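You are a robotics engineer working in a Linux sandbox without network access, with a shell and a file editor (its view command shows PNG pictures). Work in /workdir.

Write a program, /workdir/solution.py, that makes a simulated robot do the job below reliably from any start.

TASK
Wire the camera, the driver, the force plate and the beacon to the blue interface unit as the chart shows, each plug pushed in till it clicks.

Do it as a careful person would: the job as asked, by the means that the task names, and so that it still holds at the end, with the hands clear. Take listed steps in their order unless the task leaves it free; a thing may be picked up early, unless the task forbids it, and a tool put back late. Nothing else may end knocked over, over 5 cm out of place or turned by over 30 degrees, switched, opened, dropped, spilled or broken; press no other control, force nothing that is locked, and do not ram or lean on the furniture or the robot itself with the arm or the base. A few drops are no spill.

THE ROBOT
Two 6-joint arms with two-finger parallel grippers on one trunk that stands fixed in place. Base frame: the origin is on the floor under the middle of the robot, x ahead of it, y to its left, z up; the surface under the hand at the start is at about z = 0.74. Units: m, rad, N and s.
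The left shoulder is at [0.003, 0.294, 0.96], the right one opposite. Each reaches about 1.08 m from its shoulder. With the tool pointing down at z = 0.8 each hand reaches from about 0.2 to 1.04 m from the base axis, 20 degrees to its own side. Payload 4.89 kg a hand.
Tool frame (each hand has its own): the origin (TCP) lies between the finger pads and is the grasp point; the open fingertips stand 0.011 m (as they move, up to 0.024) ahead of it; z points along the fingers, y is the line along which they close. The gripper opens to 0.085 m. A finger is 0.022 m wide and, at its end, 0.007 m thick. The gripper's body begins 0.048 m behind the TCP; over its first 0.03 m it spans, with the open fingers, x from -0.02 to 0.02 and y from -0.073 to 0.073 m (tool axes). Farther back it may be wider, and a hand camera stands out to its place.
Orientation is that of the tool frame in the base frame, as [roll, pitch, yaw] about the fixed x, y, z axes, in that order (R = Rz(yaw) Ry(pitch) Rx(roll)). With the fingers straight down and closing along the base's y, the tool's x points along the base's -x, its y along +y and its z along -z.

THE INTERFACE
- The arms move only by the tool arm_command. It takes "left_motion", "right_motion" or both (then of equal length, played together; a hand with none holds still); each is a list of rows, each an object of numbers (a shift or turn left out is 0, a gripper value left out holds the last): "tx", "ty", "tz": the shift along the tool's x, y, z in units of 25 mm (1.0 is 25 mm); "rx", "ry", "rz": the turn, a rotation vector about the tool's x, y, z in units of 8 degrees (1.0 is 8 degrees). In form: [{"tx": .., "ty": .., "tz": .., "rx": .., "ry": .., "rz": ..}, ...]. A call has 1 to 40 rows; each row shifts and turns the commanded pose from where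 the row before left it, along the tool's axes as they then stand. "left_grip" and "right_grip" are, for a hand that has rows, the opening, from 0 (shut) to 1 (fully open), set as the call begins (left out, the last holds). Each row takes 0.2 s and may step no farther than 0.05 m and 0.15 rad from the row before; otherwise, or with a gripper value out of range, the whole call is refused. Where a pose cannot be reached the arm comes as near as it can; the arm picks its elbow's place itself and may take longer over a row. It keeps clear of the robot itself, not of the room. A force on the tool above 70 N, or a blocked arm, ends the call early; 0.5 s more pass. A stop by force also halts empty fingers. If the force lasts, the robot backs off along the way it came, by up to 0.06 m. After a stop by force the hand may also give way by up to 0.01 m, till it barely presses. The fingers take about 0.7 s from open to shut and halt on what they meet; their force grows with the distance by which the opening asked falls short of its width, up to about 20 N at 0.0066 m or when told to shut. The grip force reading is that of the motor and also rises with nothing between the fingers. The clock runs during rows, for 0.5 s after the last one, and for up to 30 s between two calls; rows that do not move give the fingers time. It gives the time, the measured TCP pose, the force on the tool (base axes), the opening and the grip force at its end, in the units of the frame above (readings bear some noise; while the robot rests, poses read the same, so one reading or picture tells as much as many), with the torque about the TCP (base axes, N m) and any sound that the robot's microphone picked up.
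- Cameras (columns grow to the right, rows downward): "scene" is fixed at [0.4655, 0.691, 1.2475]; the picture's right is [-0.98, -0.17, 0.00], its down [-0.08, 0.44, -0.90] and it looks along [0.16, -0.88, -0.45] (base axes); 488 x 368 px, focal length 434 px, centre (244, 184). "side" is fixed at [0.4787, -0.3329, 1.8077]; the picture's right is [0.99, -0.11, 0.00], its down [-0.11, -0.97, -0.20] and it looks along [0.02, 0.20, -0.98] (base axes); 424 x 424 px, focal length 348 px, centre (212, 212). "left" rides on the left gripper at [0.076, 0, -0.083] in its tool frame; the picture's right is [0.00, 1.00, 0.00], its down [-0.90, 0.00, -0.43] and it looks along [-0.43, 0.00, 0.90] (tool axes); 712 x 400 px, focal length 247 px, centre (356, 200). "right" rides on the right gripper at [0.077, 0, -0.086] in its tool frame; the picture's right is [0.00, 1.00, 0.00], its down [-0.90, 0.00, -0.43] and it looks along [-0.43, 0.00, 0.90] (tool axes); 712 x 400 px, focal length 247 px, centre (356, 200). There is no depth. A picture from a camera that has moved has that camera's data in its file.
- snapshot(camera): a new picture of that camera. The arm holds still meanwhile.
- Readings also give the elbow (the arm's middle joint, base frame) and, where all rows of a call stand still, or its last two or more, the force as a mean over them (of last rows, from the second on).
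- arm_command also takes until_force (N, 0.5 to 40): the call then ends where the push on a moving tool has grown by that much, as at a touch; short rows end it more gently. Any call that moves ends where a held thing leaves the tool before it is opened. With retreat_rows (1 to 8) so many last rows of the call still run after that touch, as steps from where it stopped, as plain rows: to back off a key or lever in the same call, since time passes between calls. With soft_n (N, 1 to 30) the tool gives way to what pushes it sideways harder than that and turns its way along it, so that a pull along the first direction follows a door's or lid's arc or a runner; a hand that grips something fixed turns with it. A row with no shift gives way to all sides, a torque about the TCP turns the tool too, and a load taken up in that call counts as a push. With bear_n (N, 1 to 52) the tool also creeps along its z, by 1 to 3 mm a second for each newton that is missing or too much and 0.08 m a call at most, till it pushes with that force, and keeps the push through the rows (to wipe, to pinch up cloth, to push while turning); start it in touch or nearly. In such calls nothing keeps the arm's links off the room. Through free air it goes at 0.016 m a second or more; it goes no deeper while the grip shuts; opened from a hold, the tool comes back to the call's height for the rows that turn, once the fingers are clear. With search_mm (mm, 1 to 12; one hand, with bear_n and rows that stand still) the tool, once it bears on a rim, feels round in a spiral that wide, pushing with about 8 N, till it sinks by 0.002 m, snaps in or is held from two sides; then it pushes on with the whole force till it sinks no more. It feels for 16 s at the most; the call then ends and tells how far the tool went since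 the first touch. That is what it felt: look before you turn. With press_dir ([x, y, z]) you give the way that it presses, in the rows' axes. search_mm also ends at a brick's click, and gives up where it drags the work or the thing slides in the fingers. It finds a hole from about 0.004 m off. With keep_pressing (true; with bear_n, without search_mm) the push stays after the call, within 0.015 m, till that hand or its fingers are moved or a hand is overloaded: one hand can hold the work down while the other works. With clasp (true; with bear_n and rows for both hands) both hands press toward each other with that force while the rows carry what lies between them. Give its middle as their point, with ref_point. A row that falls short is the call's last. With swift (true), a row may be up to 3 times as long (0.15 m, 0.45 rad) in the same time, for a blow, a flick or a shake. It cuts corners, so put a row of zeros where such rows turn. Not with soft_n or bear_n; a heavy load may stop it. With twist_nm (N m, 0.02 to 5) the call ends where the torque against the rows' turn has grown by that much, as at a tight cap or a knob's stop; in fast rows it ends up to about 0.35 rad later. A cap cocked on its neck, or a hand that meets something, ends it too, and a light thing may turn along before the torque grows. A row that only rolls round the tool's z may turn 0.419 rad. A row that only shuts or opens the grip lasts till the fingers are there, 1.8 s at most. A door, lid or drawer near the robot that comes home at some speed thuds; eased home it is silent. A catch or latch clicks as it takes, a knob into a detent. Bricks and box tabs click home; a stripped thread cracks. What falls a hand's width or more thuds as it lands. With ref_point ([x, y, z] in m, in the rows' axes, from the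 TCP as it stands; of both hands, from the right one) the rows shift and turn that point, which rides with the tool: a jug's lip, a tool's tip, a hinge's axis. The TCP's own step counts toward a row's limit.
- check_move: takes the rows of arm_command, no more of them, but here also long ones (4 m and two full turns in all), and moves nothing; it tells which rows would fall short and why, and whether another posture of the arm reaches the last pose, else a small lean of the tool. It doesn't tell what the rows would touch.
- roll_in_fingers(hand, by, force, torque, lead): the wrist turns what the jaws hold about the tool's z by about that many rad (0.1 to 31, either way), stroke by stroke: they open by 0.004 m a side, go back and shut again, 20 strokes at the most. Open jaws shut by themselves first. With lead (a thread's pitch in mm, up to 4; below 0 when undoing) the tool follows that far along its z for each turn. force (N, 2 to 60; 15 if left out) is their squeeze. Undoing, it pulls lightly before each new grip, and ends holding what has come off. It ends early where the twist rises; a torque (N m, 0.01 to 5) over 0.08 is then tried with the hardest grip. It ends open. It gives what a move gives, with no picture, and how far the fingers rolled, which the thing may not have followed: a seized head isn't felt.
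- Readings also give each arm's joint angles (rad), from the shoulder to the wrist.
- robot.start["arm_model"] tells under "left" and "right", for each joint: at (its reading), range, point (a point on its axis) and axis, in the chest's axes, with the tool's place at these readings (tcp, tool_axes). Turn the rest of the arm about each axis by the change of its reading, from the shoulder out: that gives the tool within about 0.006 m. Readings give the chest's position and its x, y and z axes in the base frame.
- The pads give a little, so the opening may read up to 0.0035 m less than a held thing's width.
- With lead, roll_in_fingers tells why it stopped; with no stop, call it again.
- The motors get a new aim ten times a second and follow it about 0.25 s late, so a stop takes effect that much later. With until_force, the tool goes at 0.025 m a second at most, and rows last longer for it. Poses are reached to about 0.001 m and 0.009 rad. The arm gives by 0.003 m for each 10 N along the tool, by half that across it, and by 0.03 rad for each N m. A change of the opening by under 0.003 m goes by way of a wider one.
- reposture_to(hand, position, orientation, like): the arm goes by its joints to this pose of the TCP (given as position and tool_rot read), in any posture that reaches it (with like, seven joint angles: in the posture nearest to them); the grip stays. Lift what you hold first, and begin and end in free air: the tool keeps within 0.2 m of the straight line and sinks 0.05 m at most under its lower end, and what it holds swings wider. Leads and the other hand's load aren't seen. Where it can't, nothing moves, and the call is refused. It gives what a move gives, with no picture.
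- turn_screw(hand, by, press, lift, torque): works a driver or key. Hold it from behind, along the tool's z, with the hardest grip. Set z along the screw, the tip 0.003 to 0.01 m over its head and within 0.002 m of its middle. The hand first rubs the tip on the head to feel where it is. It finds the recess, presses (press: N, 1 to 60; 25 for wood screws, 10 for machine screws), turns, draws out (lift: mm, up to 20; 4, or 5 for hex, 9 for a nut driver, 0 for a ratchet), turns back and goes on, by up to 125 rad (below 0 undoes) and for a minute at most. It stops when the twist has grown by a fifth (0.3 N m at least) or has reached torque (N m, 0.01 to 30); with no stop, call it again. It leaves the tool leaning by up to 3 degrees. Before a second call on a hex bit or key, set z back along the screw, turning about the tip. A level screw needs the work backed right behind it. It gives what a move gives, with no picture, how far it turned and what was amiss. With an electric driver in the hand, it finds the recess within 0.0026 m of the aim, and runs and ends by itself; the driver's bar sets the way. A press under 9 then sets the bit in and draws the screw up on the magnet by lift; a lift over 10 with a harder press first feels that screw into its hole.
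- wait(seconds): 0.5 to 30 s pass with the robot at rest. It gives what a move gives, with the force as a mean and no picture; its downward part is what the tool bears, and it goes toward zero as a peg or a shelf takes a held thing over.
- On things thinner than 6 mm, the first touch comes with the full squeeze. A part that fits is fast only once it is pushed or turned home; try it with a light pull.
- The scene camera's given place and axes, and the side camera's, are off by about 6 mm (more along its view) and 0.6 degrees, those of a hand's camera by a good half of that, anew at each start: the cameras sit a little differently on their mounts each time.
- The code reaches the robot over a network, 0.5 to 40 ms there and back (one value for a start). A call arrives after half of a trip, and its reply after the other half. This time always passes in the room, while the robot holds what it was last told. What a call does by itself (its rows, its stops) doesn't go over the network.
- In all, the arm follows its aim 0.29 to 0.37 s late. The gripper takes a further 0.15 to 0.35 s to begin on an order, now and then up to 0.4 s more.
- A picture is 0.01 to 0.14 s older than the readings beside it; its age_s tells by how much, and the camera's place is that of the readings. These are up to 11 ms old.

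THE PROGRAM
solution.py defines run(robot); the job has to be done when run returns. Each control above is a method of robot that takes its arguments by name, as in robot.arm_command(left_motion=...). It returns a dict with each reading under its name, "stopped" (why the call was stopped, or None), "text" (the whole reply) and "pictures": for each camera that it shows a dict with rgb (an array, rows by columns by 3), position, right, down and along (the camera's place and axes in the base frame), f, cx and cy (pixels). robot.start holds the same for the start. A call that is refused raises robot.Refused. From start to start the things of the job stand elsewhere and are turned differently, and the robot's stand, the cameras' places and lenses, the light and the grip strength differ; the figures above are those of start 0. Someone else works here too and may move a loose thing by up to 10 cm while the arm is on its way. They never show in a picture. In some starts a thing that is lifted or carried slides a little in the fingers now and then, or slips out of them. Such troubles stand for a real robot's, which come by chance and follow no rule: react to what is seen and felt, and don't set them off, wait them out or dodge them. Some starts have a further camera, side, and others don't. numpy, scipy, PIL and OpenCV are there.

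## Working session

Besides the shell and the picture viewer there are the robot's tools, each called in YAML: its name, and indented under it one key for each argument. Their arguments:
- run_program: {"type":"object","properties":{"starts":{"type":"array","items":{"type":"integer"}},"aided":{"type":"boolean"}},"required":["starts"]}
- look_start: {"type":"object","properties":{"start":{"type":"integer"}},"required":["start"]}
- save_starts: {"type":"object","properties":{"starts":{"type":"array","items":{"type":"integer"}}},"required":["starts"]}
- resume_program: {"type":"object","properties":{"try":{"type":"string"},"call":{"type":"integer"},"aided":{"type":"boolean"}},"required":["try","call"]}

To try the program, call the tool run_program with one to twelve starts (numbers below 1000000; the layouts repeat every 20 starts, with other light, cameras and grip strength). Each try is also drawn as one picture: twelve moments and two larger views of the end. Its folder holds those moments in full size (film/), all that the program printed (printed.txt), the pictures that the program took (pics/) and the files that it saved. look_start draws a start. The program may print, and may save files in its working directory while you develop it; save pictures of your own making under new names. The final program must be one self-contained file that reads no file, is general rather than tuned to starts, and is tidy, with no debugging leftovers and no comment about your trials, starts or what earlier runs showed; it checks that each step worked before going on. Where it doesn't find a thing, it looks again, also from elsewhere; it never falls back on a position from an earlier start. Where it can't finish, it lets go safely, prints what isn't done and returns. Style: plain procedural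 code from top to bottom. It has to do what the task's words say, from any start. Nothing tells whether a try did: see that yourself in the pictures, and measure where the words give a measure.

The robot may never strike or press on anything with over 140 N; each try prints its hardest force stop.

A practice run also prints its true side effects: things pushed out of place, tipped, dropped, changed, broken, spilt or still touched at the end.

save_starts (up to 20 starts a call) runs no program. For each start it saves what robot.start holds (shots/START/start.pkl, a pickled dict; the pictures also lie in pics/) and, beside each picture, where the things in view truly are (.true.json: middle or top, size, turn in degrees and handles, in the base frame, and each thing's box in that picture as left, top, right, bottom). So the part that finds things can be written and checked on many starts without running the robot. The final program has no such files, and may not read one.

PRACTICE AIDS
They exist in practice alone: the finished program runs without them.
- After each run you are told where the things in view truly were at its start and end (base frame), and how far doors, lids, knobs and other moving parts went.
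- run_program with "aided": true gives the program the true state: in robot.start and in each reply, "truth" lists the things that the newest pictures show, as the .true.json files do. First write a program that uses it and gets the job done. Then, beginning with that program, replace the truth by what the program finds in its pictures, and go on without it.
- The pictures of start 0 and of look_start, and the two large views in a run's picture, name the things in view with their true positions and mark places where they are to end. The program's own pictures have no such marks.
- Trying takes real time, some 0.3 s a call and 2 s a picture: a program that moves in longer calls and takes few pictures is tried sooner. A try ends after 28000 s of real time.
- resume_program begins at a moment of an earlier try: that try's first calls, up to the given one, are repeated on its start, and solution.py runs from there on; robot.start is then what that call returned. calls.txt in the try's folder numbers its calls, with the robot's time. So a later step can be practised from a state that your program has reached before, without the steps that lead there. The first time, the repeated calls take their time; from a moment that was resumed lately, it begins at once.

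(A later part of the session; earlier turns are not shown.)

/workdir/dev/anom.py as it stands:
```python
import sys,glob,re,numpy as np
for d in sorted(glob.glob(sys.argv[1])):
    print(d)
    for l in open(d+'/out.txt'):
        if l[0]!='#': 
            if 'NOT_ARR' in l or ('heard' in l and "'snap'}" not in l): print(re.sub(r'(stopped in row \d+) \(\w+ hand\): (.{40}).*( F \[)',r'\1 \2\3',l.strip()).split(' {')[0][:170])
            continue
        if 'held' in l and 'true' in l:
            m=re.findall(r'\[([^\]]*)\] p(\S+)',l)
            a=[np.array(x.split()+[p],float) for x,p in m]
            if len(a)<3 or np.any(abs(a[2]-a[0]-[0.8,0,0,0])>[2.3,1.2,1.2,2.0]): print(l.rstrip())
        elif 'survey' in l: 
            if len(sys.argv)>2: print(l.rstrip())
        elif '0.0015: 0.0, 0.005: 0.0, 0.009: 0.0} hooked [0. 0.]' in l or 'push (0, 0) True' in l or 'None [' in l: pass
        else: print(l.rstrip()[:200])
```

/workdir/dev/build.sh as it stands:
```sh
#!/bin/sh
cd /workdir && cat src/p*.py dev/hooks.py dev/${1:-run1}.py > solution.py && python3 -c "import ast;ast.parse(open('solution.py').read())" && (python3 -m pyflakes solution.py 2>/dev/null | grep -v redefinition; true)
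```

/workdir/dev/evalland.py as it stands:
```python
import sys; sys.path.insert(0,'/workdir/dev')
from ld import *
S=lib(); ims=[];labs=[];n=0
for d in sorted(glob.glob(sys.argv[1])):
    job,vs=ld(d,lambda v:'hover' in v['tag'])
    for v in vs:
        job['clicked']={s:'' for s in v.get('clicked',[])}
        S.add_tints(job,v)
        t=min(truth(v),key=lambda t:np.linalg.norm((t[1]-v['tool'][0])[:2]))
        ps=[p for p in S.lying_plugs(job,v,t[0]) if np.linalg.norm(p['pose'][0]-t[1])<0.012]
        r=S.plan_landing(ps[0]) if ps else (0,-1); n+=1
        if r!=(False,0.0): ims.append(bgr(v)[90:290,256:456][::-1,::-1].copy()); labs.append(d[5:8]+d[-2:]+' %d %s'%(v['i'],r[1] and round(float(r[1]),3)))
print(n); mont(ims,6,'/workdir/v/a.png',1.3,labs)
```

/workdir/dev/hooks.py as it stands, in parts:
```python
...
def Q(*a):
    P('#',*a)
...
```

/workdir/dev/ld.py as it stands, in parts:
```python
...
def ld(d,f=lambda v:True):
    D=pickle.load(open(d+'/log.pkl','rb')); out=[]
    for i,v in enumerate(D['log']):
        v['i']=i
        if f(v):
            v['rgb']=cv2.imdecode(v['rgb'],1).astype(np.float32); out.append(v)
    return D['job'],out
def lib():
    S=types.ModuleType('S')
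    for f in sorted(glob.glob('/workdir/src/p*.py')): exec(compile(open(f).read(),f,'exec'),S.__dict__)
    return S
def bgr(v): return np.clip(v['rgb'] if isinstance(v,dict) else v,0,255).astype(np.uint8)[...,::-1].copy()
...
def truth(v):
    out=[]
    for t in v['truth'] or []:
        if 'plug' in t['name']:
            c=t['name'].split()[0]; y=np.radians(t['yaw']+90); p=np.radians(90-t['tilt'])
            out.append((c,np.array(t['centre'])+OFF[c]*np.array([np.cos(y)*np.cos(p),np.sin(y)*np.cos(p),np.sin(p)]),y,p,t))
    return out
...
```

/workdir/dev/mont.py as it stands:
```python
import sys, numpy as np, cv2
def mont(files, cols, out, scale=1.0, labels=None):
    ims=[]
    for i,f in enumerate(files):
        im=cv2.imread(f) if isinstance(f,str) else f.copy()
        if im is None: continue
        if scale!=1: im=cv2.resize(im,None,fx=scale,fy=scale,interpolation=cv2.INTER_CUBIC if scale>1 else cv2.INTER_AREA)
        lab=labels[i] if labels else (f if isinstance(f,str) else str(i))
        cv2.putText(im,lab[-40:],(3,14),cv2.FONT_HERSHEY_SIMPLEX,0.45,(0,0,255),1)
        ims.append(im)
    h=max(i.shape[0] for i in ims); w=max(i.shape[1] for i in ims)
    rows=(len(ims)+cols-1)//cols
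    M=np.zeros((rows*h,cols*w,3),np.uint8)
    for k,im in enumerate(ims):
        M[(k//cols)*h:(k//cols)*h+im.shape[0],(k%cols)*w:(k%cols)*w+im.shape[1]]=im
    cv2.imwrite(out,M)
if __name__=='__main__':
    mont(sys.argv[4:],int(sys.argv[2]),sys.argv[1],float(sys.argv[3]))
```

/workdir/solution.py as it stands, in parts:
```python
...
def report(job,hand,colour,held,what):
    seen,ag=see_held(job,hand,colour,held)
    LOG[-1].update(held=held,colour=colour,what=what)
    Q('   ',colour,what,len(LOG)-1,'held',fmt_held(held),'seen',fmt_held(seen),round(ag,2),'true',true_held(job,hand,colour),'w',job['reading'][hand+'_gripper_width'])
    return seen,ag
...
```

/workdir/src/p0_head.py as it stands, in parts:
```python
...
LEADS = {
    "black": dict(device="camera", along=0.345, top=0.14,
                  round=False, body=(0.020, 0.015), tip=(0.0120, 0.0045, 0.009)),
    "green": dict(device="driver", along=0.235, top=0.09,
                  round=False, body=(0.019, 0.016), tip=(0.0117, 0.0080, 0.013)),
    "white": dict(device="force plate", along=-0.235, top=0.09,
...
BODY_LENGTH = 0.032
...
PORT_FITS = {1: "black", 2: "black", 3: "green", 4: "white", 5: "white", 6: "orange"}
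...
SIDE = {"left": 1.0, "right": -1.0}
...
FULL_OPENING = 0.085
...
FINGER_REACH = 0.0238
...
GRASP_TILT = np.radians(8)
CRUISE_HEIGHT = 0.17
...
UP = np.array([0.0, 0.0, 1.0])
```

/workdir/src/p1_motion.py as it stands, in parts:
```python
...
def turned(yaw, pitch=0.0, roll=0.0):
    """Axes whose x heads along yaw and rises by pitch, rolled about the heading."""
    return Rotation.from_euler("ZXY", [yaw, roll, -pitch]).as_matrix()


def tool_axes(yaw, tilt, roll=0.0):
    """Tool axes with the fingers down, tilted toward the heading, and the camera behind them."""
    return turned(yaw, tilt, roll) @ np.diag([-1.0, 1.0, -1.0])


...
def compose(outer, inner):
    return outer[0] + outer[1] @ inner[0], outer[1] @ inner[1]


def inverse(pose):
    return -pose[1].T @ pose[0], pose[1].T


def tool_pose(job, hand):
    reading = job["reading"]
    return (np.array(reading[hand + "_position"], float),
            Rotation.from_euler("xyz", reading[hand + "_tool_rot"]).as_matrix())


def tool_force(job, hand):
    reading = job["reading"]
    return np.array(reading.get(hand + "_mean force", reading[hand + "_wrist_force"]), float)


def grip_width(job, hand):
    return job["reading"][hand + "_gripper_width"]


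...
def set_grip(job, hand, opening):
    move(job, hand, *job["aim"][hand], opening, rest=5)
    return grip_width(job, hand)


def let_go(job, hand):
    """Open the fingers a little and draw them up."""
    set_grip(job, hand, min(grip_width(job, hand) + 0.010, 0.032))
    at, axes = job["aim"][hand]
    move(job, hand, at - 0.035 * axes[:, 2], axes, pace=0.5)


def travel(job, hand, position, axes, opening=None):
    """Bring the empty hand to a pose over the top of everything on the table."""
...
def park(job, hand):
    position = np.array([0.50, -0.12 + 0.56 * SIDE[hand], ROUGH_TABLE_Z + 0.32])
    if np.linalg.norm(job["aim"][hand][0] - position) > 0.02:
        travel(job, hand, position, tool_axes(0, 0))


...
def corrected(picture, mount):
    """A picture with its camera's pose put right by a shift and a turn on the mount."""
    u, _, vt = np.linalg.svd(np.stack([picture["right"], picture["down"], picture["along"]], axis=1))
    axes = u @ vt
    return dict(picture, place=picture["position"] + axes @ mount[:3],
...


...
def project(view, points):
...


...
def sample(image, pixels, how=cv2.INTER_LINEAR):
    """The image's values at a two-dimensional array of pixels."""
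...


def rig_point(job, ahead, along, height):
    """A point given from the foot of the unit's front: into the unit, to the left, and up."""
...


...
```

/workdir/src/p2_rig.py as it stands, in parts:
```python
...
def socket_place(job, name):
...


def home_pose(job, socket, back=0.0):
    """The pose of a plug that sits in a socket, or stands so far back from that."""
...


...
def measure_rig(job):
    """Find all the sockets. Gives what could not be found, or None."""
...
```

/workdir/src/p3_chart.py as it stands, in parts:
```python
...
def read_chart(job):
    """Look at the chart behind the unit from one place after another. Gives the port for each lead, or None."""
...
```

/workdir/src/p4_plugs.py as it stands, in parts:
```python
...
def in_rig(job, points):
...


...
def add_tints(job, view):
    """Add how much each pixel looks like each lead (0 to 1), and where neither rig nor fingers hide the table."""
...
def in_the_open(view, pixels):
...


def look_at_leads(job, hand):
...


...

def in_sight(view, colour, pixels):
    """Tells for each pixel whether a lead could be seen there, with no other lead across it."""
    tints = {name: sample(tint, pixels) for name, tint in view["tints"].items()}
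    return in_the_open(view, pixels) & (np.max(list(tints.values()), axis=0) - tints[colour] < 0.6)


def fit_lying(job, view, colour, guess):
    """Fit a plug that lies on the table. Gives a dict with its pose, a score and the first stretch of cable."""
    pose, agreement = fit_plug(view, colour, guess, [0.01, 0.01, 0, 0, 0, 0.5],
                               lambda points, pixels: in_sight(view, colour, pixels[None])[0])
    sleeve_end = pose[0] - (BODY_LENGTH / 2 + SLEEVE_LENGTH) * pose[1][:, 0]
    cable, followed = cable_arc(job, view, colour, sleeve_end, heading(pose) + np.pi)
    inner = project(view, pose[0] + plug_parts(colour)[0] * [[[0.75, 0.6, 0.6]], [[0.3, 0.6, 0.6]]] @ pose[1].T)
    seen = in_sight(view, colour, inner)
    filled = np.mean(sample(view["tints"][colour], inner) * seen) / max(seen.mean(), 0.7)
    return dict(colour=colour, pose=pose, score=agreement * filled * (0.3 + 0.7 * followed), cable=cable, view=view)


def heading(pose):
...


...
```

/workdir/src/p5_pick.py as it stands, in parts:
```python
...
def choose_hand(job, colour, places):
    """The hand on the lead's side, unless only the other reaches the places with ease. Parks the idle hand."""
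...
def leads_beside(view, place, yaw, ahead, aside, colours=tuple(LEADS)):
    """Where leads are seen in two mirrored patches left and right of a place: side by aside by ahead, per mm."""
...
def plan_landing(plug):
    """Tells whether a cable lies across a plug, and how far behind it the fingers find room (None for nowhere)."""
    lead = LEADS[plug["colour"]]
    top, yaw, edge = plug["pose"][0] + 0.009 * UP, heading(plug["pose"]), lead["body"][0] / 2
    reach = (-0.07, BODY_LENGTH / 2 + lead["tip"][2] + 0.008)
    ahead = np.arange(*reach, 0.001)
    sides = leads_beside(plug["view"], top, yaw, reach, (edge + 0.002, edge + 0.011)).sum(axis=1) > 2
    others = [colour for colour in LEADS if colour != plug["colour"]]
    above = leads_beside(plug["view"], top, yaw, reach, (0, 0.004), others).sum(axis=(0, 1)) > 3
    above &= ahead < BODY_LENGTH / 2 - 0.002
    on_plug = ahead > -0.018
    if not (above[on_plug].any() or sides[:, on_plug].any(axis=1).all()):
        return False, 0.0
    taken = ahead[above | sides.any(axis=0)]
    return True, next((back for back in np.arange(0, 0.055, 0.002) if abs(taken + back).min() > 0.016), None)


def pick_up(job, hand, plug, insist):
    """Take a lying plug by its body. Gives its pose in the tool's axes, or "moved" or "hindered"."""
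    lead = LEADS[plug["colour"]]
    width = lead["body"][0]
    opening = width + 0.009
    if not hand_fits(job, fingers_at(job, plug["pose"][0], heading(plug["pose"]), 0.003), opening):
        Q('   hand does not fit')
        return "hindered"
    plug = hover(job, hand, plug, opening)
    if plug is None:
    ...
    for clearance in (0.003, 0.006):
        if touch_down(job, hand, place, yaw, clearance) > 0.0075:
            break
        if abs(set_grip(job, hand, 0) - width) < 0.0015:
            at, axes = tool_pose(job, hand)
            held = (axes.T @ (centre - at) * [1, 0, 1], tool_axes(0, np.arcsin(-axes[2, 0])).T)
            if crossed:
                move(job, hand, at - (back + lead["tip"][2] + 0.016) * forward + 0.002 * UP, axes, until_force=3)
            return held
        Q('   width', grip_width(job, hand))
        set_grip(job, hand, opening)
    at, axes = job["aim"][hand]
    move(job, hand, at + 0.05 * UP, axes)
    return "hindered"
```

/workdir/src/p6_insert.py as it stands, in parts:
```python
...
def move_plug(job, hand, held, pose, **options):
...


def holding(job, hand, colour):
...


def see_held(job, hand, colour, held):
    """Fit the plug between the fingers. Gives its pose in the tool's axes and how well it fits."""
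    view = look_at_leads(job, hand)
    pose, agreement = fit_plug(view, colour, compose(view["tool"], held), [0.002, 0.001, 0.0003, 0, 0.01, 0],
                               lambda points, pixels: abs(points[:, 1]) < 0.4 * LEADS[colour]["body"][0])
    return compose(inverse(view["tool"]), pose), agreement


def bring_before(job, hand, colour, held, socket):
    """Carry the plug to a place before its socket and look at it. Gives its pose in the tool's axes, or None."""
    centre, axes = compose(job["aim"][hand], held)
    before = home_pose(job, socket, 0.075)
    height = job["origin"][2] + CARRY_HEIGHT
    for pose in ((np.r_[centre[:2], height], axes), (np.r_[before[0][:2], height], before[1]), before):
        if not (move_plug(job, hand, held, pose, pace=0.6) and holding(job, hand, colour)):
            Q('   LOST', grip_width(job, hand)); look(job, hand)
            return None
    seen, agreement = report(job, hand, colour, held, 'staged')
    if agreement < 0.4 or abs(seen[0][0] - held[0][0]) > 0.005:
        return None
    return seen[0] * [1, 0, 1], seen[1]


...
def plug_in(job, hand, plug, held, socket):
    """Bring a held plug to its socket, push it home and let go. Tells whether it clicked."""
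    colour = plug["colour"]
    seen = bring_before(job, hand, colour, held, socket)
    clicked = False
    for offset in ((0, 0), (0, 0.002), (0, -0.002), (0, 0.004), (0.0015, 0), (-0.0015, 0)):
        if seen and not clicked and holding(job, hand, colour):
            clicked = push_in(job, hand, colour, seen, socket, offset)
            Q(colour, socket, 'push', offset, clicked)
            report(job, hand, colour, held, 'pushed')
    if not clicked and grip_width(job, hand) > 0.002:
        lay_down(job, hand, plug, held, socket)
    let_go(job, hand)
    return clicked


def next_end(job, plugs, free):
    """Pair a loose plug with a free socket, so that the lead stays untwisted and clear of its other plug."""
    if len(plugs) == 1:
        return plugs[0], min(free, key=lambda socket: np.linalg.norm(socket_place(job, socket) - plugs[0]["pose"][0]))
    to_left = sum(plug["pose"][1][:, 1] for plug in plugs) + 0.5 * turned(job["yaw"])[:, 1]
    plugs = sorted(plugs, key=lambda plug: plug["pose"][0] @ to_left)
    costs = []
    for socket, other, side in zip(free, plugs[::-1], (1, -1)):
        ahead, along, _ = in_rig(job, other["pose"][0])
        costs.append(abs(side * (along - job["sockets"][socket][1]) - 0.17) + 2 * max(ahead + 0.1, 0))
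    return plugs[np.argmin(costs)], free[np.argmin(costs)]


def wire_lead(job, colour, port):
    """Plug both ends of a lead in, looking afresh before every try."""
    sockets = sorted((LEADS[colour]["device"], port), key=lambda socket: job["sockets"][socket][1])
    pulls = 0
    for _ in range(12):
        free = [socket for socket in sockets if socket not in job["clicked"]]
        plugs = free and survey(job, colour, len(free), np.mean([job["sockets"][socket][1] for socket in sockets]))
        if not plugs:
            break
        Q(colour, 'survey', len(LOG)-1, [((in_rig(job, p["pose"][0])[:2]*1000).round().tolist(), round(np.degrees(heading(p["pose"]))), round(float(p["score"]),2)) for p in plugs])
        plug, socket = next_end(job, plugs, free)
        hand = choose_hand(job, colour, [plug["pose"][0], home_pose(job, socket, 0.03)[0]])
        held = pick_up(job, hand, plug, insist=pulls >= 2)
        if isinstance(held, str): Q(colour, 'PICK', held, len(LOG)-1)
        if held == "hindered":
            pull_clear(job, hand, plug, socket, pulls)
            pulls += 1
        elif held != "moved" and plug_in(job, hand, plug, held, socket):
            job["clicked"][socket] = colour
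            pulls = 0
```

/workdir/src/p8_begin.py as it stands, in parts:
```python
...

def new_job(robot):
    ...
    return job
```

View /workdir/v/a.png

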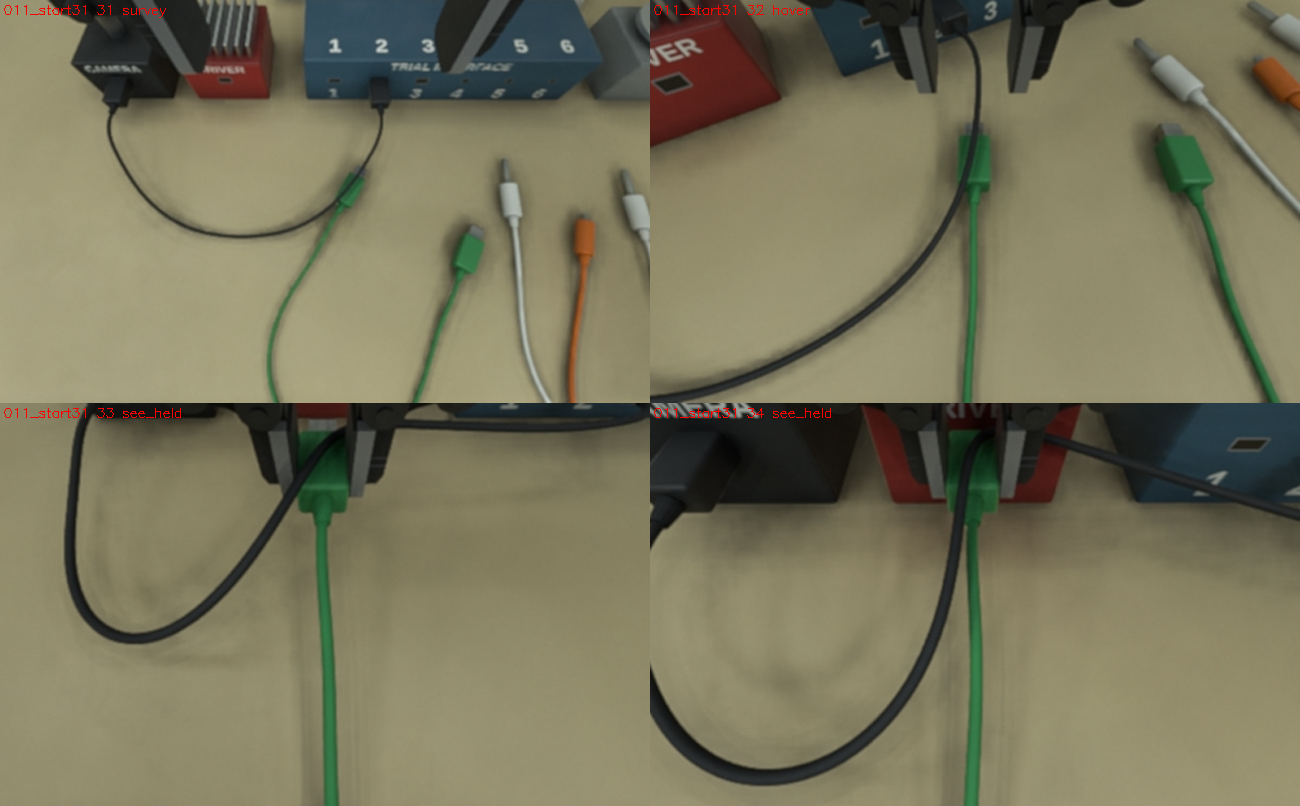

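```bash
cd /workdir && python3 - <<'E'
s=open('src/p4_plugs.py').read()
old=s[s.index('def in_sight'):s.index('def fit_lying')]
new='''def overlaid(view, colour, pixels):
    """Tells for each pixel whether it shows a lead of another colour."""
    tints = {name: sample(tint, pixels) for name, tint in view["tints"].items()}
    return np.max(list(tints.values()), axis=0) - tints[colour] > 0.6


def in_sight(view, colour, pixels):
    return in_the_open(view, pixels) & ~overlaid(view, colour, pixels)


'''
open('src/p4_plugs.py','w').write(s.replace(old,new))
E
cat > /tmp/c.py <<'E'
import sys; sys.path.insert(0,'/workdir/dev')
from ld import *
S=lib(); R=[]; H=[]
for d in sorted(glob.glob('runs/009*')+glob.glob('runs/01*')):
    job,vs=ld(d,lambda v:v.get('what')=='staged' or 'hover' in v['tag'])
    for v in vs:
        job['clicked']={s:'' for s in v.get('clicked',[])}
        S.add_tints(job,v)
        if 'hover' in v['tag']:
            t=min(truth(v),key=lambda t:np.linalg.norm((t[1]-v['tool'][0])[:2])); c=t[0]
            p=S.fit_lying(job,v,c,(np.r_[t[1][:2],job['origin'][2]+S.LEADS[c]['body'][1]/2],S.turned(t[2])))
            others=[k for k in S.LEADS if k!=c]; edge=S.LEADS[c]['body'][0]/2
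            a=S.leads_beside(v,p['pose'][0]+0.009*S.UP,S.heading(p['pose']),(-0.03,0.014),(0.0005,edge+0.002),others).sum(axis=(0,1))
            H.append((int((a>2).sum()),int(a.max()),d[5:],v['i'],c))
            continue
        c=v['colour']; ce,ax=S.compose(v['tool'],v['held'])
        x,y=np.meshgrid(np.arange(-0.014,0.010,0.001),np.linspace(-0.3,0.3,11)*S.LEADS[c]['body'][0])
        px=S.project(v,ce+np.stack([x,y,x*0+0.007],-1)@ax.T)
        R.append((round(float(S.overlaid(v,c,px).mean()),3),round(float(S.sample(v['tints'][c],px).mean()),2),d[5:],v['i'],c))
print(len(R)); [print(r) for r in sorted(R)[::-1][:8]]
print(sorted(R,key=lambda r:r[1])[:4])
print(len(H)); [print(r) for r in sorted(H)[::-1][:22]]
E
python3 /tmp/c.py
```

```text
182
(0.606, 0.1, '011_start29', 45, 'white')
(0.595, 0.1, '011_start36', 45, 'white')
(0.587, 0.16, '011_start34', 45, 'white')
(0.576, 0.12, '009_start27', 66, 'white')
(0.572, 0.1, '010_start27', 50, 'white')
(0.538, 0.16, '011_start35', 42, 'white')
(0.527, 0.15, '009_start21', 62, 'white')
(0.523, 0.18, '011_start33', 45, 'white')
[(0.572, 0.1, '010_start27', 50, 'white'), (0.606, 0.1, '011_start29', 45, 'white'), (0.595, 0.1, '011_start36', 45, 'white'), (0.576, 0.12, '009_start27', 66, 'white')]
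192
(42, 5, '011_start31', 32, 'green')
(11, 9, '011_start43', 36, 'green')
(11, 8, '009_start23', 38, 'green')
(10, 9, '009_start22', 38, 'green')
(10, 8, '010_start23', 36, 'green')
(10, 4, '011_start38', 32, 'green')
(9, 5, '011_start35', 53, 'orange')
(8, 14, '011_start36', 36, 'green')
(8, 12, '010_start25', 47, 'white')
(8, 5, '011_start39', 52, 'orange')
(7, 9, '011_start32', 32, 'green')
(7, 8, '009_start23', 40, 'green')
(7, 4, '011_start37', 41, 'white')
(6, 14, '009_start24', 38, 'green')
(5, 22, '011_start37', 37, 'green')
(4, 5, '009_start23', 42, 'green')
(4, 3, '011_start34', 44, 'white')
(4, 3, '011_start33', 28, 'black')
(3, 5, '009_start23', 77, 'orange')
(3, 4, '011_start43', 52, 'orange')
(3, 4, '010_start23', 54, 'orange')
(3, 3, '011_start39', 44, 'white')
```

```bash
cd /workdir && cat > /tmp/c.py <<'E'
import sys; sys.path.insert(0,'/workdir/dev')
from ld import *
S=lib(); ims=[];labs=[]
for d,ix in [('011_start29',[45,41]),('011_start36',[45]),('011_start31',[33,32]),('011_start38',[32]),('011_start35',[53]),('011_start39',[52]),('011_start37',[41]),('011_start34',[44]),('011_start33',[28]),('011_start43',[52])]:
    job,vs=ld('runs/'+d,lambda v:v['i'] in ix)
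    for v in vs:
        job['clicked']={s:'' for s in v.get('clicked',[])}
        S.add_tints(job,v)
        sl=(slice(190,310),slice(296,416)) if 'hover' not in v['tag'] else (slice(150,210),slice(326,386))
        t=v['tints']; T=np.dstack([t['black'],t['green']+t['white'],t['orange']+t['white']])*255
        for im in (bgr(v),np.clip(T,0,255).astype(np.uint8)):
            ims.append(cv2.resize(im[sl][::-1,::-1].copy(),(180,180),interpolation=cv2.INTER_CUBIC)); labs.append(d[-2:]+' %d'%v['i'])
mont(ims,8,'v/a.png',1,labs)
E
python3 /tmp/c.py
```

```text
(no output)
```

View /workdir/v/a.png

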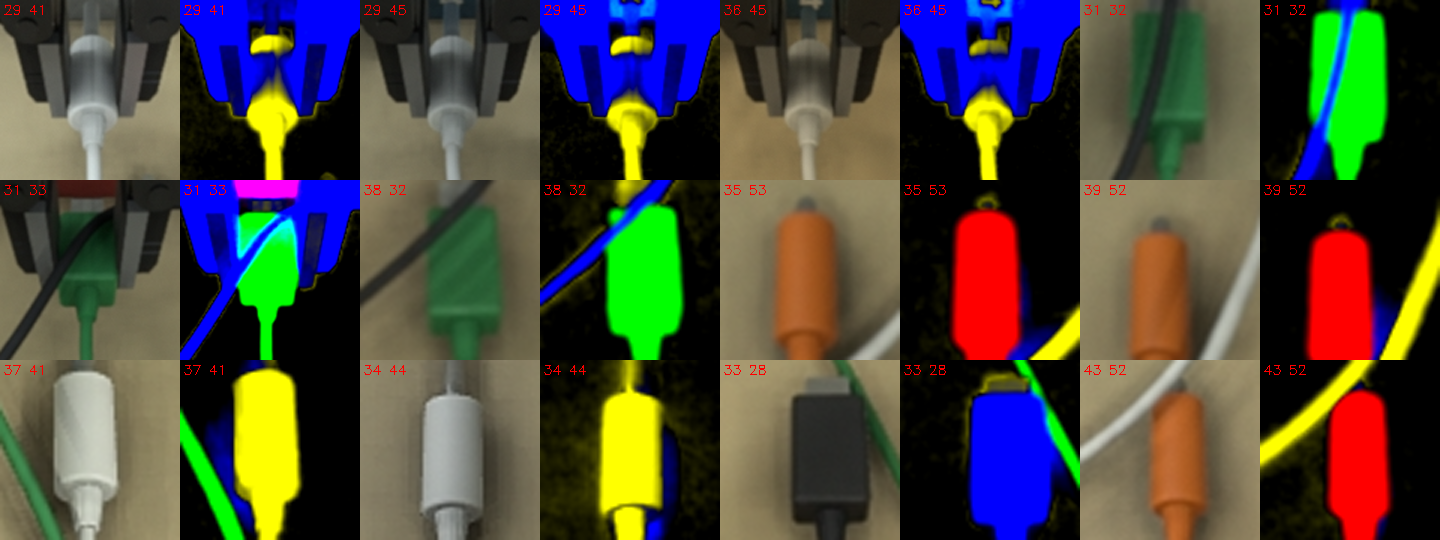

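```bash
cd /workdir && python3 - <<'E'
s=open('src/p5_pick.py').read()
old=s[s.index('    above = leads_beside'):s.index('def pick_up')]
new='''    above, near = (leads_beside(plug["view"], top, yaw, reach, (0, aside), others).sum(axis=(0, 1)) > 3
                   for aside in (0.004, edge + 0.006))
    on_plug, on_tip = ahead > -0.018, ahead > BODY_LENGTH / 2 - 0.002
    if not (above[on_plug & ~on_tip].any() or sides[:, on_plug].any(axis=1).all()):
        return False, 0.0
    taken = ahead[(above | near) & ~on_tip | sides.any(axis=0)]
    return True, next((back for back in np.arange(0, 0.055, 0.002) if abs(taken + back).min() > 0.016), None)


def cable_caught(job, hand, colour, held):
    """Tells whether another lead lies between the fingers on top of the held plug."""
    view = look_at_leads(job, hand)
    view["tints"]["white"] = np.maximum(view["tints"]["white"], view["tints"]["black"])  # the fingers shade it
    centre, axes = compose(view["tool"], held)
    x, y = np.meshgrid(np.arange(-0.014, 0.010, 0.001), np.linspace(-0.36, 0.36, 13) * LEADS[colour]["body"][0])
    top = centre + np.stack([x, y, np.full_like(x, 0.007)], axis=-1) @ axes.T
    Q('   caught', overlaid(view, colour, project(view, top)).mean().round(3))
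    return overlaid(view, colour, project(view, top)).mean() > 0.08


'''
s=s.replace(old,new)
s=s.replace('''            return held
        Q('   width\'''','''            if not cable_caught(job, hand, plug["colour"], held):
                return held
            let_go(job, hand)
            return "hindered"
        Q('   width\'''')
open('src/p5_pick.py','w').write(s)
E
cat > /tmp/c.py <<'E'
import sys; sys.path.insert(0,'/workdir/dev')
from ld import *
S=lib(); R=[]
for d in sorted(glob.glob('runs/009*')+glob.glob('runs/01*')):
    job,vs=ld(d,lambda v:v.get('what')=='staged')
    for v in vs:
        job['clicked']={s:'' for s in v.get('clicked',[])}
        S.look=lambda j,h:v
        S.Q=lambda *a:R.append((float(a[1]),d[5:],v['i'],v['colour']))
        S.cable_caught(job,'left',v['colour'],v['held'])
print(len(R)); [print(r) for r in sorted(R)[::-1][:8]]
E
python3 /tmp/c.py; python3 dev/evalland.py 'runs/01[01]*'
```

```text
182
(0.131, '011_start31', 33, 'green')
(0.0, '011_start43', 53, 'orange')
(0.0, '011_start43', 49, 'orange')
(0.0, '011_start43', 45, 'white')
(0.0, '011_start43', 41, 'white')
(0.0, '011_start43', 37, 'green')
(0.0, '011_start43', 33, 'green')
(0.0, '011_start43', 29, 'black')
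123
```

View /workdir/v/a.png

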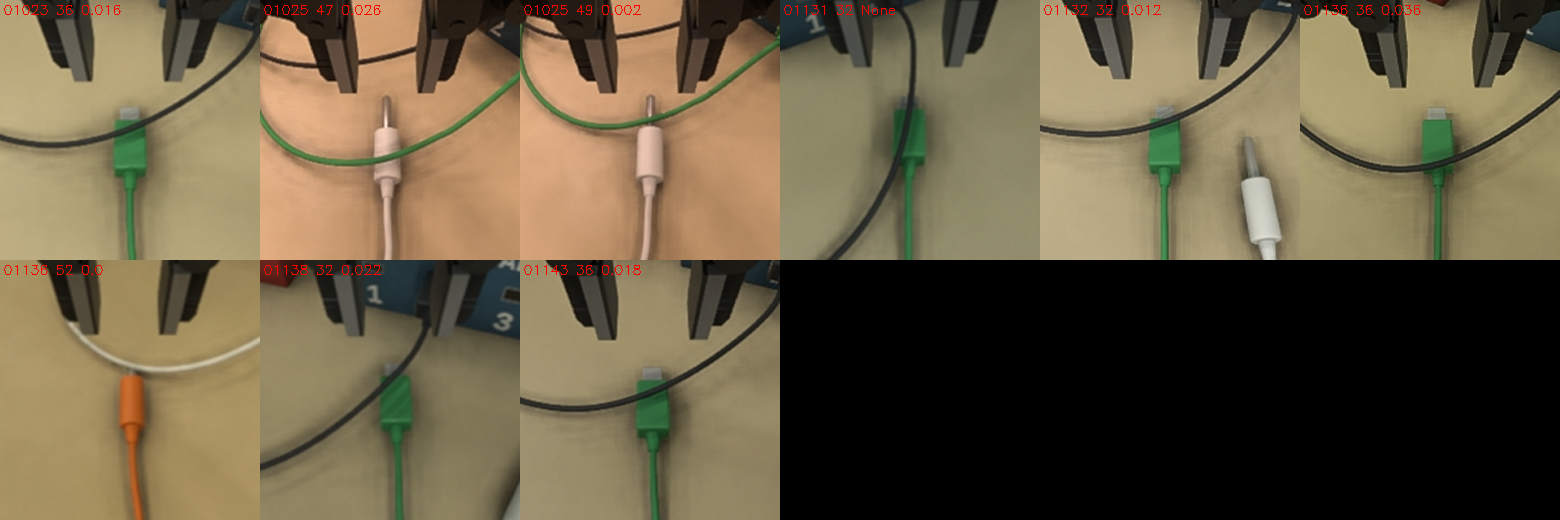

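```bash
cd /workdir && ls -la src && grep -n "cable_caught\|def overlaid\|DBG" src/*.py && sed -n '/^def plan_landing/,$p' src/p5_pick.py && ls runs | tail -2
```

```text
total 76
drwxr-xr-x 2 agent agent  4096 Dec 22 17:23 .
drwxr-xr-x 9 agent agent  4096 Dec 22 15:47 ..
-rw-r--r-- 1 agent agent  1519 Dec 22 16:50 p0_head.py
-rw-r--r-- 1 agent agent  7233 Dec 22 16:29 p1_motion.py
-rw-r--r-- 1 agent agent  9074 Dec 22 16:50 p2_rig.py
-rw-r--r-- 1 agent agent  3403 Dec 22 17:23 p3_chart.py
-rw-r--r-- 1 agent agent 12300 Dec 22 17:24 p4_plugs.py
-rw-r--r-- 1 agent agent 11194 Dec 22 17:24 p5_pick.py
-rw-r--r-- 1 agent agent  6036 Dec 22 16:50 p6_insert.py
-rw-r--r-- 1 agent agent   762 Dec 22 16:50 p8_begin.py
src/p4_plugs.py:171:def overlaid(view, colour, pixels):
src/p5_pick.py:158:def cable_caught(job, hand, colour, held):
src/p5_pick.py:199:            if not cable_caught(job, hand, plug["colour"], held):
def plan_landing(plug):
    """Tells whether a cable lies across a plug, and how far behind it the fingers find room (None for nowhere)."""
    lead = LEADS[plug["colour"]]
    top, yaw, edge = plug["pose"][0] + 0.009 * UP, heading(plug["pose"]), lead["body"][0] / 2
    reach = (-0.07, BODY_LENGTH / 2 + lead["tip"][2] + 0.008)
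    ahead = np.arange(*reach, 0.001)
    sides = leads_beside(plug["view"], top, yaw, reach, (edge + 0.002, edge + 0.011)).sum(axis=1) > 2
    others = [colour for colour in LEADS if colour != plug["colour"]]
    above, near = (leads_beside(plug["view"], top, yaw, reach, (0, aside), others).sum(axis=(0, 1)) > 3
                   for aside in (0.004, edge + 0.006))
    on_plug, on_tip = ahead > -0.018, ahead > BODY_LENGTH / 2 - 0.002
    if not (above[on_plug & ~on_tip].any() or sides[:, on_plug].any(axis=1).all()):
        return False, 0.0
    taken = ahead[(above | near) & ~on_tip | sides.any(axis=0)]
    return True, next((back for back in np.arange(0, 0.055, 0.002) if abs(taken + back).min() > 0.016), None)


def cable_caught(job, hand, colour, held):
    """Tells whether another lead lies between the fingers on top of the held plug."""
    view = look_at_leads(job, hand)
    view["tints"]["white"] = np.maximum(view["tints"]["white"], view["tints"]["black"])  # the fingers shade it
    centre, axes = compose(view["tool"], held)
    x, y = np.meshgrid(np.arange(-0.014, 0.010, 0.001), np.linspace(-0.36, 0.36, 13) * LEADS[colour]["body"][0])
    top = centre + np.stack([x, y, np.full_like(x, 0.007)], axis=-1) @ axes.T
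    Q('   caught', overlaid(view, colour, project(view, top)).mean().round(3))
    return overlaid(view, colour, project(view, top)).mean() > 0.08


def pick_up(job, hand, plug, insist):
    """Take a lying plug by its body. Gives its pose in the tool's axes, or "moved" or "hindered"."""
    lead = LEADS[plug["colour"]]
    width = lead["body"][0]
    opening = width + 0.009
    if not hand_fits(job, fingers_at(job, plug["pose"][0], heading(plug["pose"]), 0.003), opening):
        Q('   hand does not fit')
        return "hindered"
    plug = hover(job, hand, plug, opening)
    if plug is None:
        return "moved"
    centre, forward, yaw = plug["pose"][0], plug["pose"][1][:, 0], heading(plug["pose"])
    place = centre - 0.0015 * forward
    crossed, back = plan_landing(plug)
    if crossed: Q('   crossed', back, 'view', len(LOG) - 1)
    if back is None or not hand_fits(job, fingers_at(job, place - back * forward, yaw, 0.003), opening):
        if not insist:
            return "hindered"
        back = 0.0
    move(job, hand, *fingers_at(job, place - back * forward, yaw, 0.028))
    if back > 0 and touch_down(job, hand, place - back * forward, yaw, 0.006) < 0.0075:
        move(job, hand, *fingers_at(job, place, yaw, 0.006), until_force=4)
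    for clearance in (0.003, 0.006):
        if touch_down(job, hand, place, yaw, clearance) > 0.0075:
            break
        if abs(set_grip(job, hand, 0) - width) < 0.0015:
            at, axes = tool_pose(job, hand)
            held = (axes.T @ (centre - at) * [1, 0, 1], tool_axes(0, np.arcsin(-axes[2, 0])).T)
            if crossed:
                move(job, hand, at - (back + lead["tip"][2] + 0.016) * forward + 0.002 * UP, axes, until_force=3)
            if not cable_caught(job, hand, plug["colour"], held):
                return held
            let_go(job, hand)
            return "hindered"
        Q('   width', grip_width(job, hand))
        set_grip(job, hand, opening)
    at, axes = job["aim"][hand]
    move(job, hand, at + 0.05 * UP, axes)
    return "hindered"


011_start39
011_start43
```

```bash
cd /workdir && python3 - <<'E'
s=open('src/p5_pick.py').read()
s=s.replace("""    Q('   caught', overlaid(view, colour, project(view, top)).mean().round(3))
    return overlaid(view, colour, project(view, top)).mean() > 0.08""","""    return overlaid(view, colour, project(view, top)).mean() > 0.05""")
import re
s=re.sub(r"^ *(if crossed: )?Q\(.*\n","",s,flags=re.M)
open('src/p5_pick.py','w').write(s)

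s=open('src/p6_insert.py').read()
s=re.sub(r"^ *(if isinstance\(held, str\): )?[QP]\(.*\n","",s,flags=re.M)
s=s.replace("            report(job, hand, colour, held, 'pushed')\n","")
s=s.replace("report(job, hand, colour, held, 'staged')","see_held(job, hand, colour, held)")
s=s.replace('''    if not clicked and grip_width(job, hand) > 0.002:
        lay_down''','''    if clicked:
        job["clicked"][socket] = colour
    elif grip_width(job, hand) > 0.002:
        lay_down''')
s=s.replace('''def next_end(''','''def see_in_socket(job, hand, colour, socket):
    """Look down on a socket. Gives the plug that sits or hangs in it and how far it stands out, or None twice."""
    home, axes = home_pose(job, socket)
    for aside in (0, 0.04, -0.04):
        above = rig_point(job, 0.025, job["sockets"][socket][1] + aside, 0.19)
        travel(job, hand, above, tool_axes(job["yaw"], 0), FULL_OPENING)
        view = look_at_leads(job, hand)
        plug = max((fit_lying(job, view, colour, home_pose(job, socket, back))
                    for back in np.arange(0, LEADS[colour]["tip"][2], 0.006)), key=lambda fit: fit["score"])
        gap, off_centre, _ = (home - plug["pose"][0]) @ axes
        if plug["score"] > 0.25 and abs(off_centre) < 0.005:
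            return plug, gap
    return None, None


def draw_out(job, hand, plug, socket):
    """Grasp a plug that hangs loose in a socket and draw it out. Gives its pose in the tool's axes, or None."""
    colour = plug["colour"]
    held = (np.array([-0.002, 0, FINGER_REACH - 0.005]), tool_axes(0, GRASP_TILT).T)
    at, axes = compose(plug["pose"], inverse(held))
    travel(job, hand, at - 0.035 * axes[:, 2], axes, LEADS[colour]["body"][0] + 0.009)
    if move(job, hand, at, axes, until_force=4):
        set_grip(job, hand, 0)
        if holding(job, hand, colour):
            move_plug(job, hand, held, home_pose(job, socket, 0.045), until_force=30)
            return held
    let_go(job, hand)
    return None


def check_socket(job, colour, socket):
    """Tells whether a plug has clicked into a socket and still sits home. One that hangs loose is plugged in afresh."""
    clicked = job["clicked"].pop(socket, None)
    hand = choose_hand(job, colour, [socket_place(job, socket)])
    plug, gap = see_in_socket(job, hand, colour, socket)
    if plug and clicked and gap < 0.0025:
        job["clicked"][socket] = colour
        return True
    held = plug and draw_out(job, hand, plug, socket)
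    if held:
        plug_in(job, hand, plug, held, socket)
    return False


def next_end(''')
s=s.replace('''        elif held != "moved" and plug_in(job, hand, plug, held, socket):
            job["clicked"][socket] = colour
            pulls = 0
''','''        elif held != "moved":
            if plug_in(job, hand, plug, held, socket):
                pulls = 0
            else:
                check_socket(job, colour, socket)
''')
open('src/p6_insert.py','w').write(s)

s=open('src/p8_begin.py').read().rstrip()+'''


def wire_all(job):
    """Wire every lead as the chart shows and check all plugs. Gives a list of what is not done."""
    missing = measure_rig(job)
    if missing:
        return [f"nothing is wired, as {missing} could not be found"]
    ports = read_chart(job)
    if not ports:
        return ["nothing is wired, as the chart could not be read"]
    ends = [(colour, socket) for colour, port in ports.items() for socket in (LEADS[colour]["device"], port)]
    for _ in range(3):
        for colour, port in ports.items():
            wire_lead(job, colour, port)
        if all([check_socket(job, colour, socket) for colour, socket in ends]):
            break
    return [f"the {colour} lead is not plugged into {'port' if socket in PORT_FITS else 'the'} {socket}"
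            for colour, socket in ends if socket not in job["clicked"]]


def clear_hand(job, hand):
    """Set down whatever a hand may still hold, and take the hand away from the work."""
    at, axes = job["aim"][hand] = tool_pose(job, hand)
    height = at[2] - job["origin"][2]
    if height < CRUISE_HEIGHT - 0.01:
        if 0.002 < grip_width(job, hand) < 0.022:
            move(job, hand, at - (height - FINGER_REACH - 0.004) * UP, axes, until_force=4)
        let_go(job, hand)
    park(job, hand)


def run(robot):
    job = new_job(robot)
    try:
        undone = wire_all(job)
    except robot.Refused as refusal:
        undone = [f"a move was refused ({refusal}); plugs are only in {list(job['clicked'])}"]
    for hand in SIDE:
        clear_hand(job, hand)
    if undone:
        print("Not done: " + "; ".join(undone) + ".")
    else:
        print("All four leads are wired as the chart shows; each plug clicked and sits home.")
'''
open('src/p8_begin.py','w').write(s)
E
cat > dev/hooks.py <<'E'


# ======== development hooks
import pickle, time, inspect
np.set_printoptions(suppress=True,linewidth=200)
LOG=[]; JOB=[]
def P(*a):
    print(*a,file=open('out.txt','a'))
def Q(*a):
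    P('#',*a)
def callers(n):
    import sys
    f=sys._getframe(2); out=[]
    while f and len(out)<n:
        if f.f_code.co_name!='wrapped': out.append(f.f_code.co_name)
        f=f.f_back
    return out
def look(job,hand):
    r=job['robot'].snapshot(camera=hand); picture=r['pictures'][hand]
    v=corrected(dict(picture, hand=hand, tool=tool_pose(job,hand), rgb=np.asarray(picture["rgb"], np.float32)), job["mount"][hand])
    tag='<'.join(callers(3))
    LOG.append(dict(v,rgb=cv2.imencode('.png',np.asarray(picture['rgb'],np.uint8))[1],truth=r.get('truth'),tag=tag,note=job.get('note'),tool=tool_pose(job,hand),width=job['reading'][hand+'_gripper_width'],clock=job['reading']['clock'],origin=job['origin'].copy(),clicked=set(job['clicked']),yaw=job['yaw']))
    P('  look',len(LOG)-1,hand[0],tag)
    return v
_move=move
def move(job,hand,position,axes,*a,**k):
    ok=_move(job,hand,position,axes,*a,**k); r=job['reading']; p1,R1=tool_pose(job,hand); p=np.array(position,float)
    ex={k:v for k,v in r.items() if k not in job['robot'].start and 'allow' not in k and 'mean' not in k and 'so far' not in k}
    P('   ','<'.join(callers(2)),hand[0],(p*1000).round(1),'e',((p1-p)*1000).round(1),np.degrees(Rotation.from_matrix(R1@axes.T).as_rotvec()).round(1),'' if ok else 'NOT_ARRIVED',r['stopped'] or '','F',tool_force(job,hand).round(1),'w',r[hand+'_gripper_width'],r[hand+'_gripper_force'],'t',r['clock'],ex or '')
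    return ok
def dump(job):
    pickle.dump(dict(log=LOG,job={k:v for k,v in job.items() if k not in('robot','reading','sightings')}),open('log.pkl','wb'))
OFF={'black':0.0005,'green':-0.0015,'white':-0.010,'orange':0}
def true_plugs(T):
    out=[]
    for t in T or []:
        if 'plug' in t['name']:
            c=t['name'].split()[0]; y=np.radians(t['yaw']+90); p=np.radians(90-t.get('tilt',0))
            out.append((c,(np.array(t['centre'])+OFF[c]*turned(y,p)[:,0],turned(y,p))))
    return out
def fmt_held(h):
    return '%s p%.1f y%.1f'%((h[0]*1000).round(1),np.degrees(np.arctan2(h[1][2,0],-h[1][0,0])),np.degrees(np.arcsin(h[1][1,0])))
def true_held(job,hand,colour):
    tool=tool_pose(job,hand)
    T=[compose(inverse(tool),p) for c,p in true_plugs(LOG[-1]['truth']) if c==colour]
    return fmt_held(min(T,key=lambda p:np.linalg.norm(p[0]))) if T else ''
def after(name,f):
    g=globals()[name]
    def wrapped(*a,**k):
        r=g(*a,**k); f(r,*a,**k); return r
    globals()[name]=wrapped
def fp(job,p): return ((in_rig(job,p["pose"][0])[:2]*1000).round().tolist(),round(np.degrees(heading(p["pose"]))),round(float(p["score"]),2))
def _held(r,job,hand,colour,held):
    LOG[-1].update(held=held,colour=colour,what='staged')
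    Q('   ',colour,'staged',len(LOG)-1,'held',fmt_held(held),'seen',fmt_held(r[0]),round(r[1],2),'true',true_held(job,hand,colour),'w',job['reading'][hand+'_gripper_width'])
after('see_held',_held)
after('new_job',lambda r,robot:JOB.append(r))
after('measure_rig',lambda r,job:Q(r,(job['origin']*1000).round(2)))
after('charted_ports',lambda r,*a:(r and list(r.values()))==[2,3,4,6] or Q('CHART',r,len(LOG)-1))
after('survey',lambda r,job,colour,count,al:Q(colour,'survey' if len(r)==count else 'FEW',len(LOG)-1,[fp(job,p) for p in r]))
after('plan_landing',lambda r,plug:r[0] and Q('   crossed',plug['colour'],r[1],'view',len(LOG)-1))
after('cable_caught',lambda r,*a:r and Q('   CAUGHT',len(LOG)-1))
after('pick_up',lambda r,job,hand,plug,insist:isinstance(r,str) and Q(plug['colour'],'PICK',r,len(LOG)-1,fp(job,plug),'insist' if insist else ''))
after('choose_pinch',lambda r,job,plug,w:Q('   pinch',r[0] and (in_rig(job,r[0][0])*1000).round(),r[1]))
after('bring_before',lambda r,job,hand,colour,*a:r or Q('   LOST',colour,grip_width(job,hand),len(LOG)-1))
after('push_in',lambda r,job,hand,colour,held,socket,offset:Q(colour,socket,'push',offset,r))
after('lay_down',lambda r,*a:Q('   LAID DOWN'))
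after('draw_out',lambda r,*a:Q('   DRAWN OUT',bool(r)))
after('see_in_socket',lambda r,job,hand,colour,socket:Q('seat' if r[0] and abs(r[1])<0.0015 and r[0]['score']>0.5 else 'SEAT',colour,socket,len(LOG)-1,r[0] and (round(float(r[1])*1000,1),round(float(r[0]['score']),2))))
E
cat > dev/run1.py <<'E'
_run=run
def run(robot):
    try: _run(robot)
    finally: dump(JOB[0])
E
python3 - <<'E'
s=open('/workdir/dev/anom.py').read()
s=s.replace("        elif 'survey' in l: ","        elif 'survey' in l or '# seat' in l: ")
s=s.replace("if len(a)<3 or np.any(abs(a[2]-a[0]-[0.8,0,0,0])>[2.3,1.2,1.2,2.0]): print(l.rstrip())","if np.any(abs(a[-1]-a[0]-[0.4,0,0,0])>[2.7,1.5,1.2,2.0]): print(l.rstrip())")
open('/workdir/dev/anom.py','w').write(s)
E
grep -n "Q(\|P(\|LOG\|report" src/*.py; dev/build.sh
```

```text
(no output)
```

run_program:
  starts: [31,25,27]
  aided: true

```text
start 31: the program ran to its end; ended at 644 s after 366 calls; force stops 0; side effects: none; picture: runs/012_start31/film.png
truly, at the start (base frame, m): black lead middle [0.492, 0.172, 0.743]; black lead plug middle [0.607, 0.241, 0.747], turned -86.0 degrees; black lead plug middle [0.615, 0.117, 0.747], turned -86.0 degrees; green lead middle [0.484, -0.013, 0.743]; green lead plug middle [0.62, -0.019, 0.748], turned -119.0 degrees; green lead plug middle [0.56, -0.127, 0.748], turned -119.0 degrees; white lead middle [0.484, -0.229, 0.743]; white lead plug middle [0.607, -0.303, 0.748], turned -96.0 degrees; white lead plug middle [0.619, -0.18, 0.748], turned -96.0 degrees; orange lead middle [0.438, -0.253, 0.744]; orange lead plug middle [0.527, -0.354, 0.747], turned -112.0 degrees; orange lead plug middle [0.572, -0.241, 0.747], turned -110.0 degrees
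truly, at the end (base frame, m): black lead middle [0.615, 0.09, 0.758]; black lead plug middle [0.715, 0.225, 0.78], turned -88.0 degrees; black lead plug middle [0.715, -0.048, 0.78], turned -93.0 degrees; green lead middle [0.605, 0.008, 0.759]; green lead plug middle [0.717, 0.115, 0.78], turned -90.0 degrees; green lead plug middle [0.717, -0.097, 0.78], turned -90.0 degrees; white lead middle [0.605, -0.25, 0.758]; white lead plug middle [0.726, -0.355, 0.78], turned -90.0 degrees; white lead plug middle [0.725, -0.144, 0.78], turned -90.0 degrees; orange lead middle [0.607, -0.352, 0.759]; orange lead plug middle [0.716, -0.465, 0.78], turned -90.0 degrees; orange lead plug middle [0.715, -0.238, 0.78], turned -90.0 degrees; gripper thumb middle [0.533, 0.56, 0.789], turned -90.0 degrees; thumb nut middle [0.597, 0.48, 0.751], turned -90.0 degrees; thumb nut middle [0.659, 0.48, 0.751], turned -90.0 degrees; thumb nut middle [0.721, 0.48, 0.751], turned -90.0 degrees
All four leads are wired as the chart shows; each plug clicked and sits home.

start 25: the program ran to its end; ended at 727 s after 394 calls; force stops 0; side effects: none; picture: runs/012_start25/film.png
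truly, at the start (base frame, m): black lead middle [0.527, 0.168, 0.743]; black lead plug middle [0.65, 0.225, 0.747], turned -93.0 degrees; black lead plug middle [0.644, 0.101, 0.747], turned -93.0 degrees; green lead middle [0.599, -0.04, 0.744]; green lead plug middle [0.724, 0.023, 0.748], turned -89.0 degrees; green lead plug middle [0.718, -0.102, 0.748], turned -91.0 degrees; white lead middle [0.574, -0.159, 0.744]; white lead plug middle [0.66, -0.273, 0.748], turned -119.0 degrees; white lead plug middle [0.719, -0.167, 0.748], turned -114.0 degrees; orange lead middle [0.588, -0.459, 0.743]; orange lead plug middle [0.722, -0.46, 0.747], turned -63.0 degrees; orange lead plug middle [0.666, -0.35, 0.747], turned -63.0 degrees; wiring chart middle [1.023, -0.192, 0.873], turned -94.0 degrees; thumb nut middle [0.647, 0.48, 0.751], turned -90.0 degrees; thumb nut middle [0.709, 0.48, 0.751], turned -90.0 degrees; thumb nut middle [0.771, 0.48, 0.751], turned -90.0 degrees
truly, at the end (base frame, m): black lead middle [0.666, 0.086, 0.758]; black lead plug middle [0.765, 0.224, 0.78], turned -87.0 degrees; black lead plug middle [0.765, -0.05, 0.78], turned -90.0 degrees; green lead middle [0.667, -0.025, 0.759]; green lead plug middle [0.767, 0.114, 0.78], turned -87.0 degrees; green lead plug middle [0.767, -0.097, 0.779], turned -89.0 degrees; white lead middle [0.677, -0.222, 0.759]; white lead plug middle [0.776, -0.355, 0.78], turned -90.0 degrees; white lead plug middle [0.775, -0.143, 0.78], turned -90.0 degrees; orange lead middle [0.657, -0.352, 0.758]; orange lead plug middle [0.766, -0.465, 0.78], turned -90.0 degrees; orange lead plug middle [0.766, -0.237, 0.78], turned -90.0 degrees; palm plate middle [0.768, 0.617, 0.753], turned -78.0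 degrees
All four leads are wired as the chart shows; each plug clicked and sits home.

start 27: the program ran to its end; ended at 796 s after 445 calls; force stops 0; side effects: none; picture: runs/012_start27/film.png
truly, at the start (base frame, m): black lead middle [0.483, 0.03, 0.744]; black lead plug middle [0.573, 0.128, 0.747], turned -65.0 degrees; black lead plug middle [0.618, 0.016, 0.747], turned -70.0 degrees; green lead middle [0.514, 0.055, 0.744]; green lead plug middle [0.648, 0.08, 0.748], turned -106.0 degrees; green lead plug middle [0.611, -0.039, 0.748], turned -105.0 degrees; white lead middle [0.468, -0.142, 0.743]; white lead plug middle [0.558, -0.254, 0.748], turned -116.0 degrees; white lead plug middle [0.612, -0.143, 0.748], turned -116.0 degrees; orange lead middle [0.509, -0.45, 0.743]; orange lead plug middle [0.615, -0.533, 0.747], turned -101.0 degrees; orange lead plug middle [0.638, -0.411, 0.747], turned -101.0 degrees
truly, at the end (base frame, m): black lead middle [0.614, 0.09, 0.761]; black lead plug middle [0.714, 0.225, 0.78], turned -90.0 degrees; black lead plug middle [0.715, -0.048, 0.779], turned -93.0 degrees; green lead middle [0.612, 0.03, 0.761]; green lead plug middle [0.717, 0.115, 0.78], turned -90.0 degrees; green lead plug middle [0.717, -0.096, 0.78], turned -91.0 degrees; white lead middle [0.605, -0.25, 0.758]; white lead plug middle [0.726, -0.355, 0.78], turned -90.0 degrees; white lead plug middle [0.726, -0.143, 0.78], turned -90.0 degrees; orange lead middle [0.607, -0.35, 0.759]; orange lead plug middle [0.716, -0.465, 0.78], turned -90.0 degrees; orange lead plug middle [0.716, -0.237, 0.78], turned -90.0 degrees; gripper thumb middle [0.533, 0.56, 0.789], turned -90.0 degrees; thumb nut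 middle [0.597, 0.48, 0.751], turned -90.0 degrees; gripper finger middle [0.541, 0.62, 0.789], turned -90.0 degrees; thumb nut middle [0.659, 0.48, 0.751], turned -90.0 degrees
All four leads are wired as the chart shows; each plug clicked and sits home.
```

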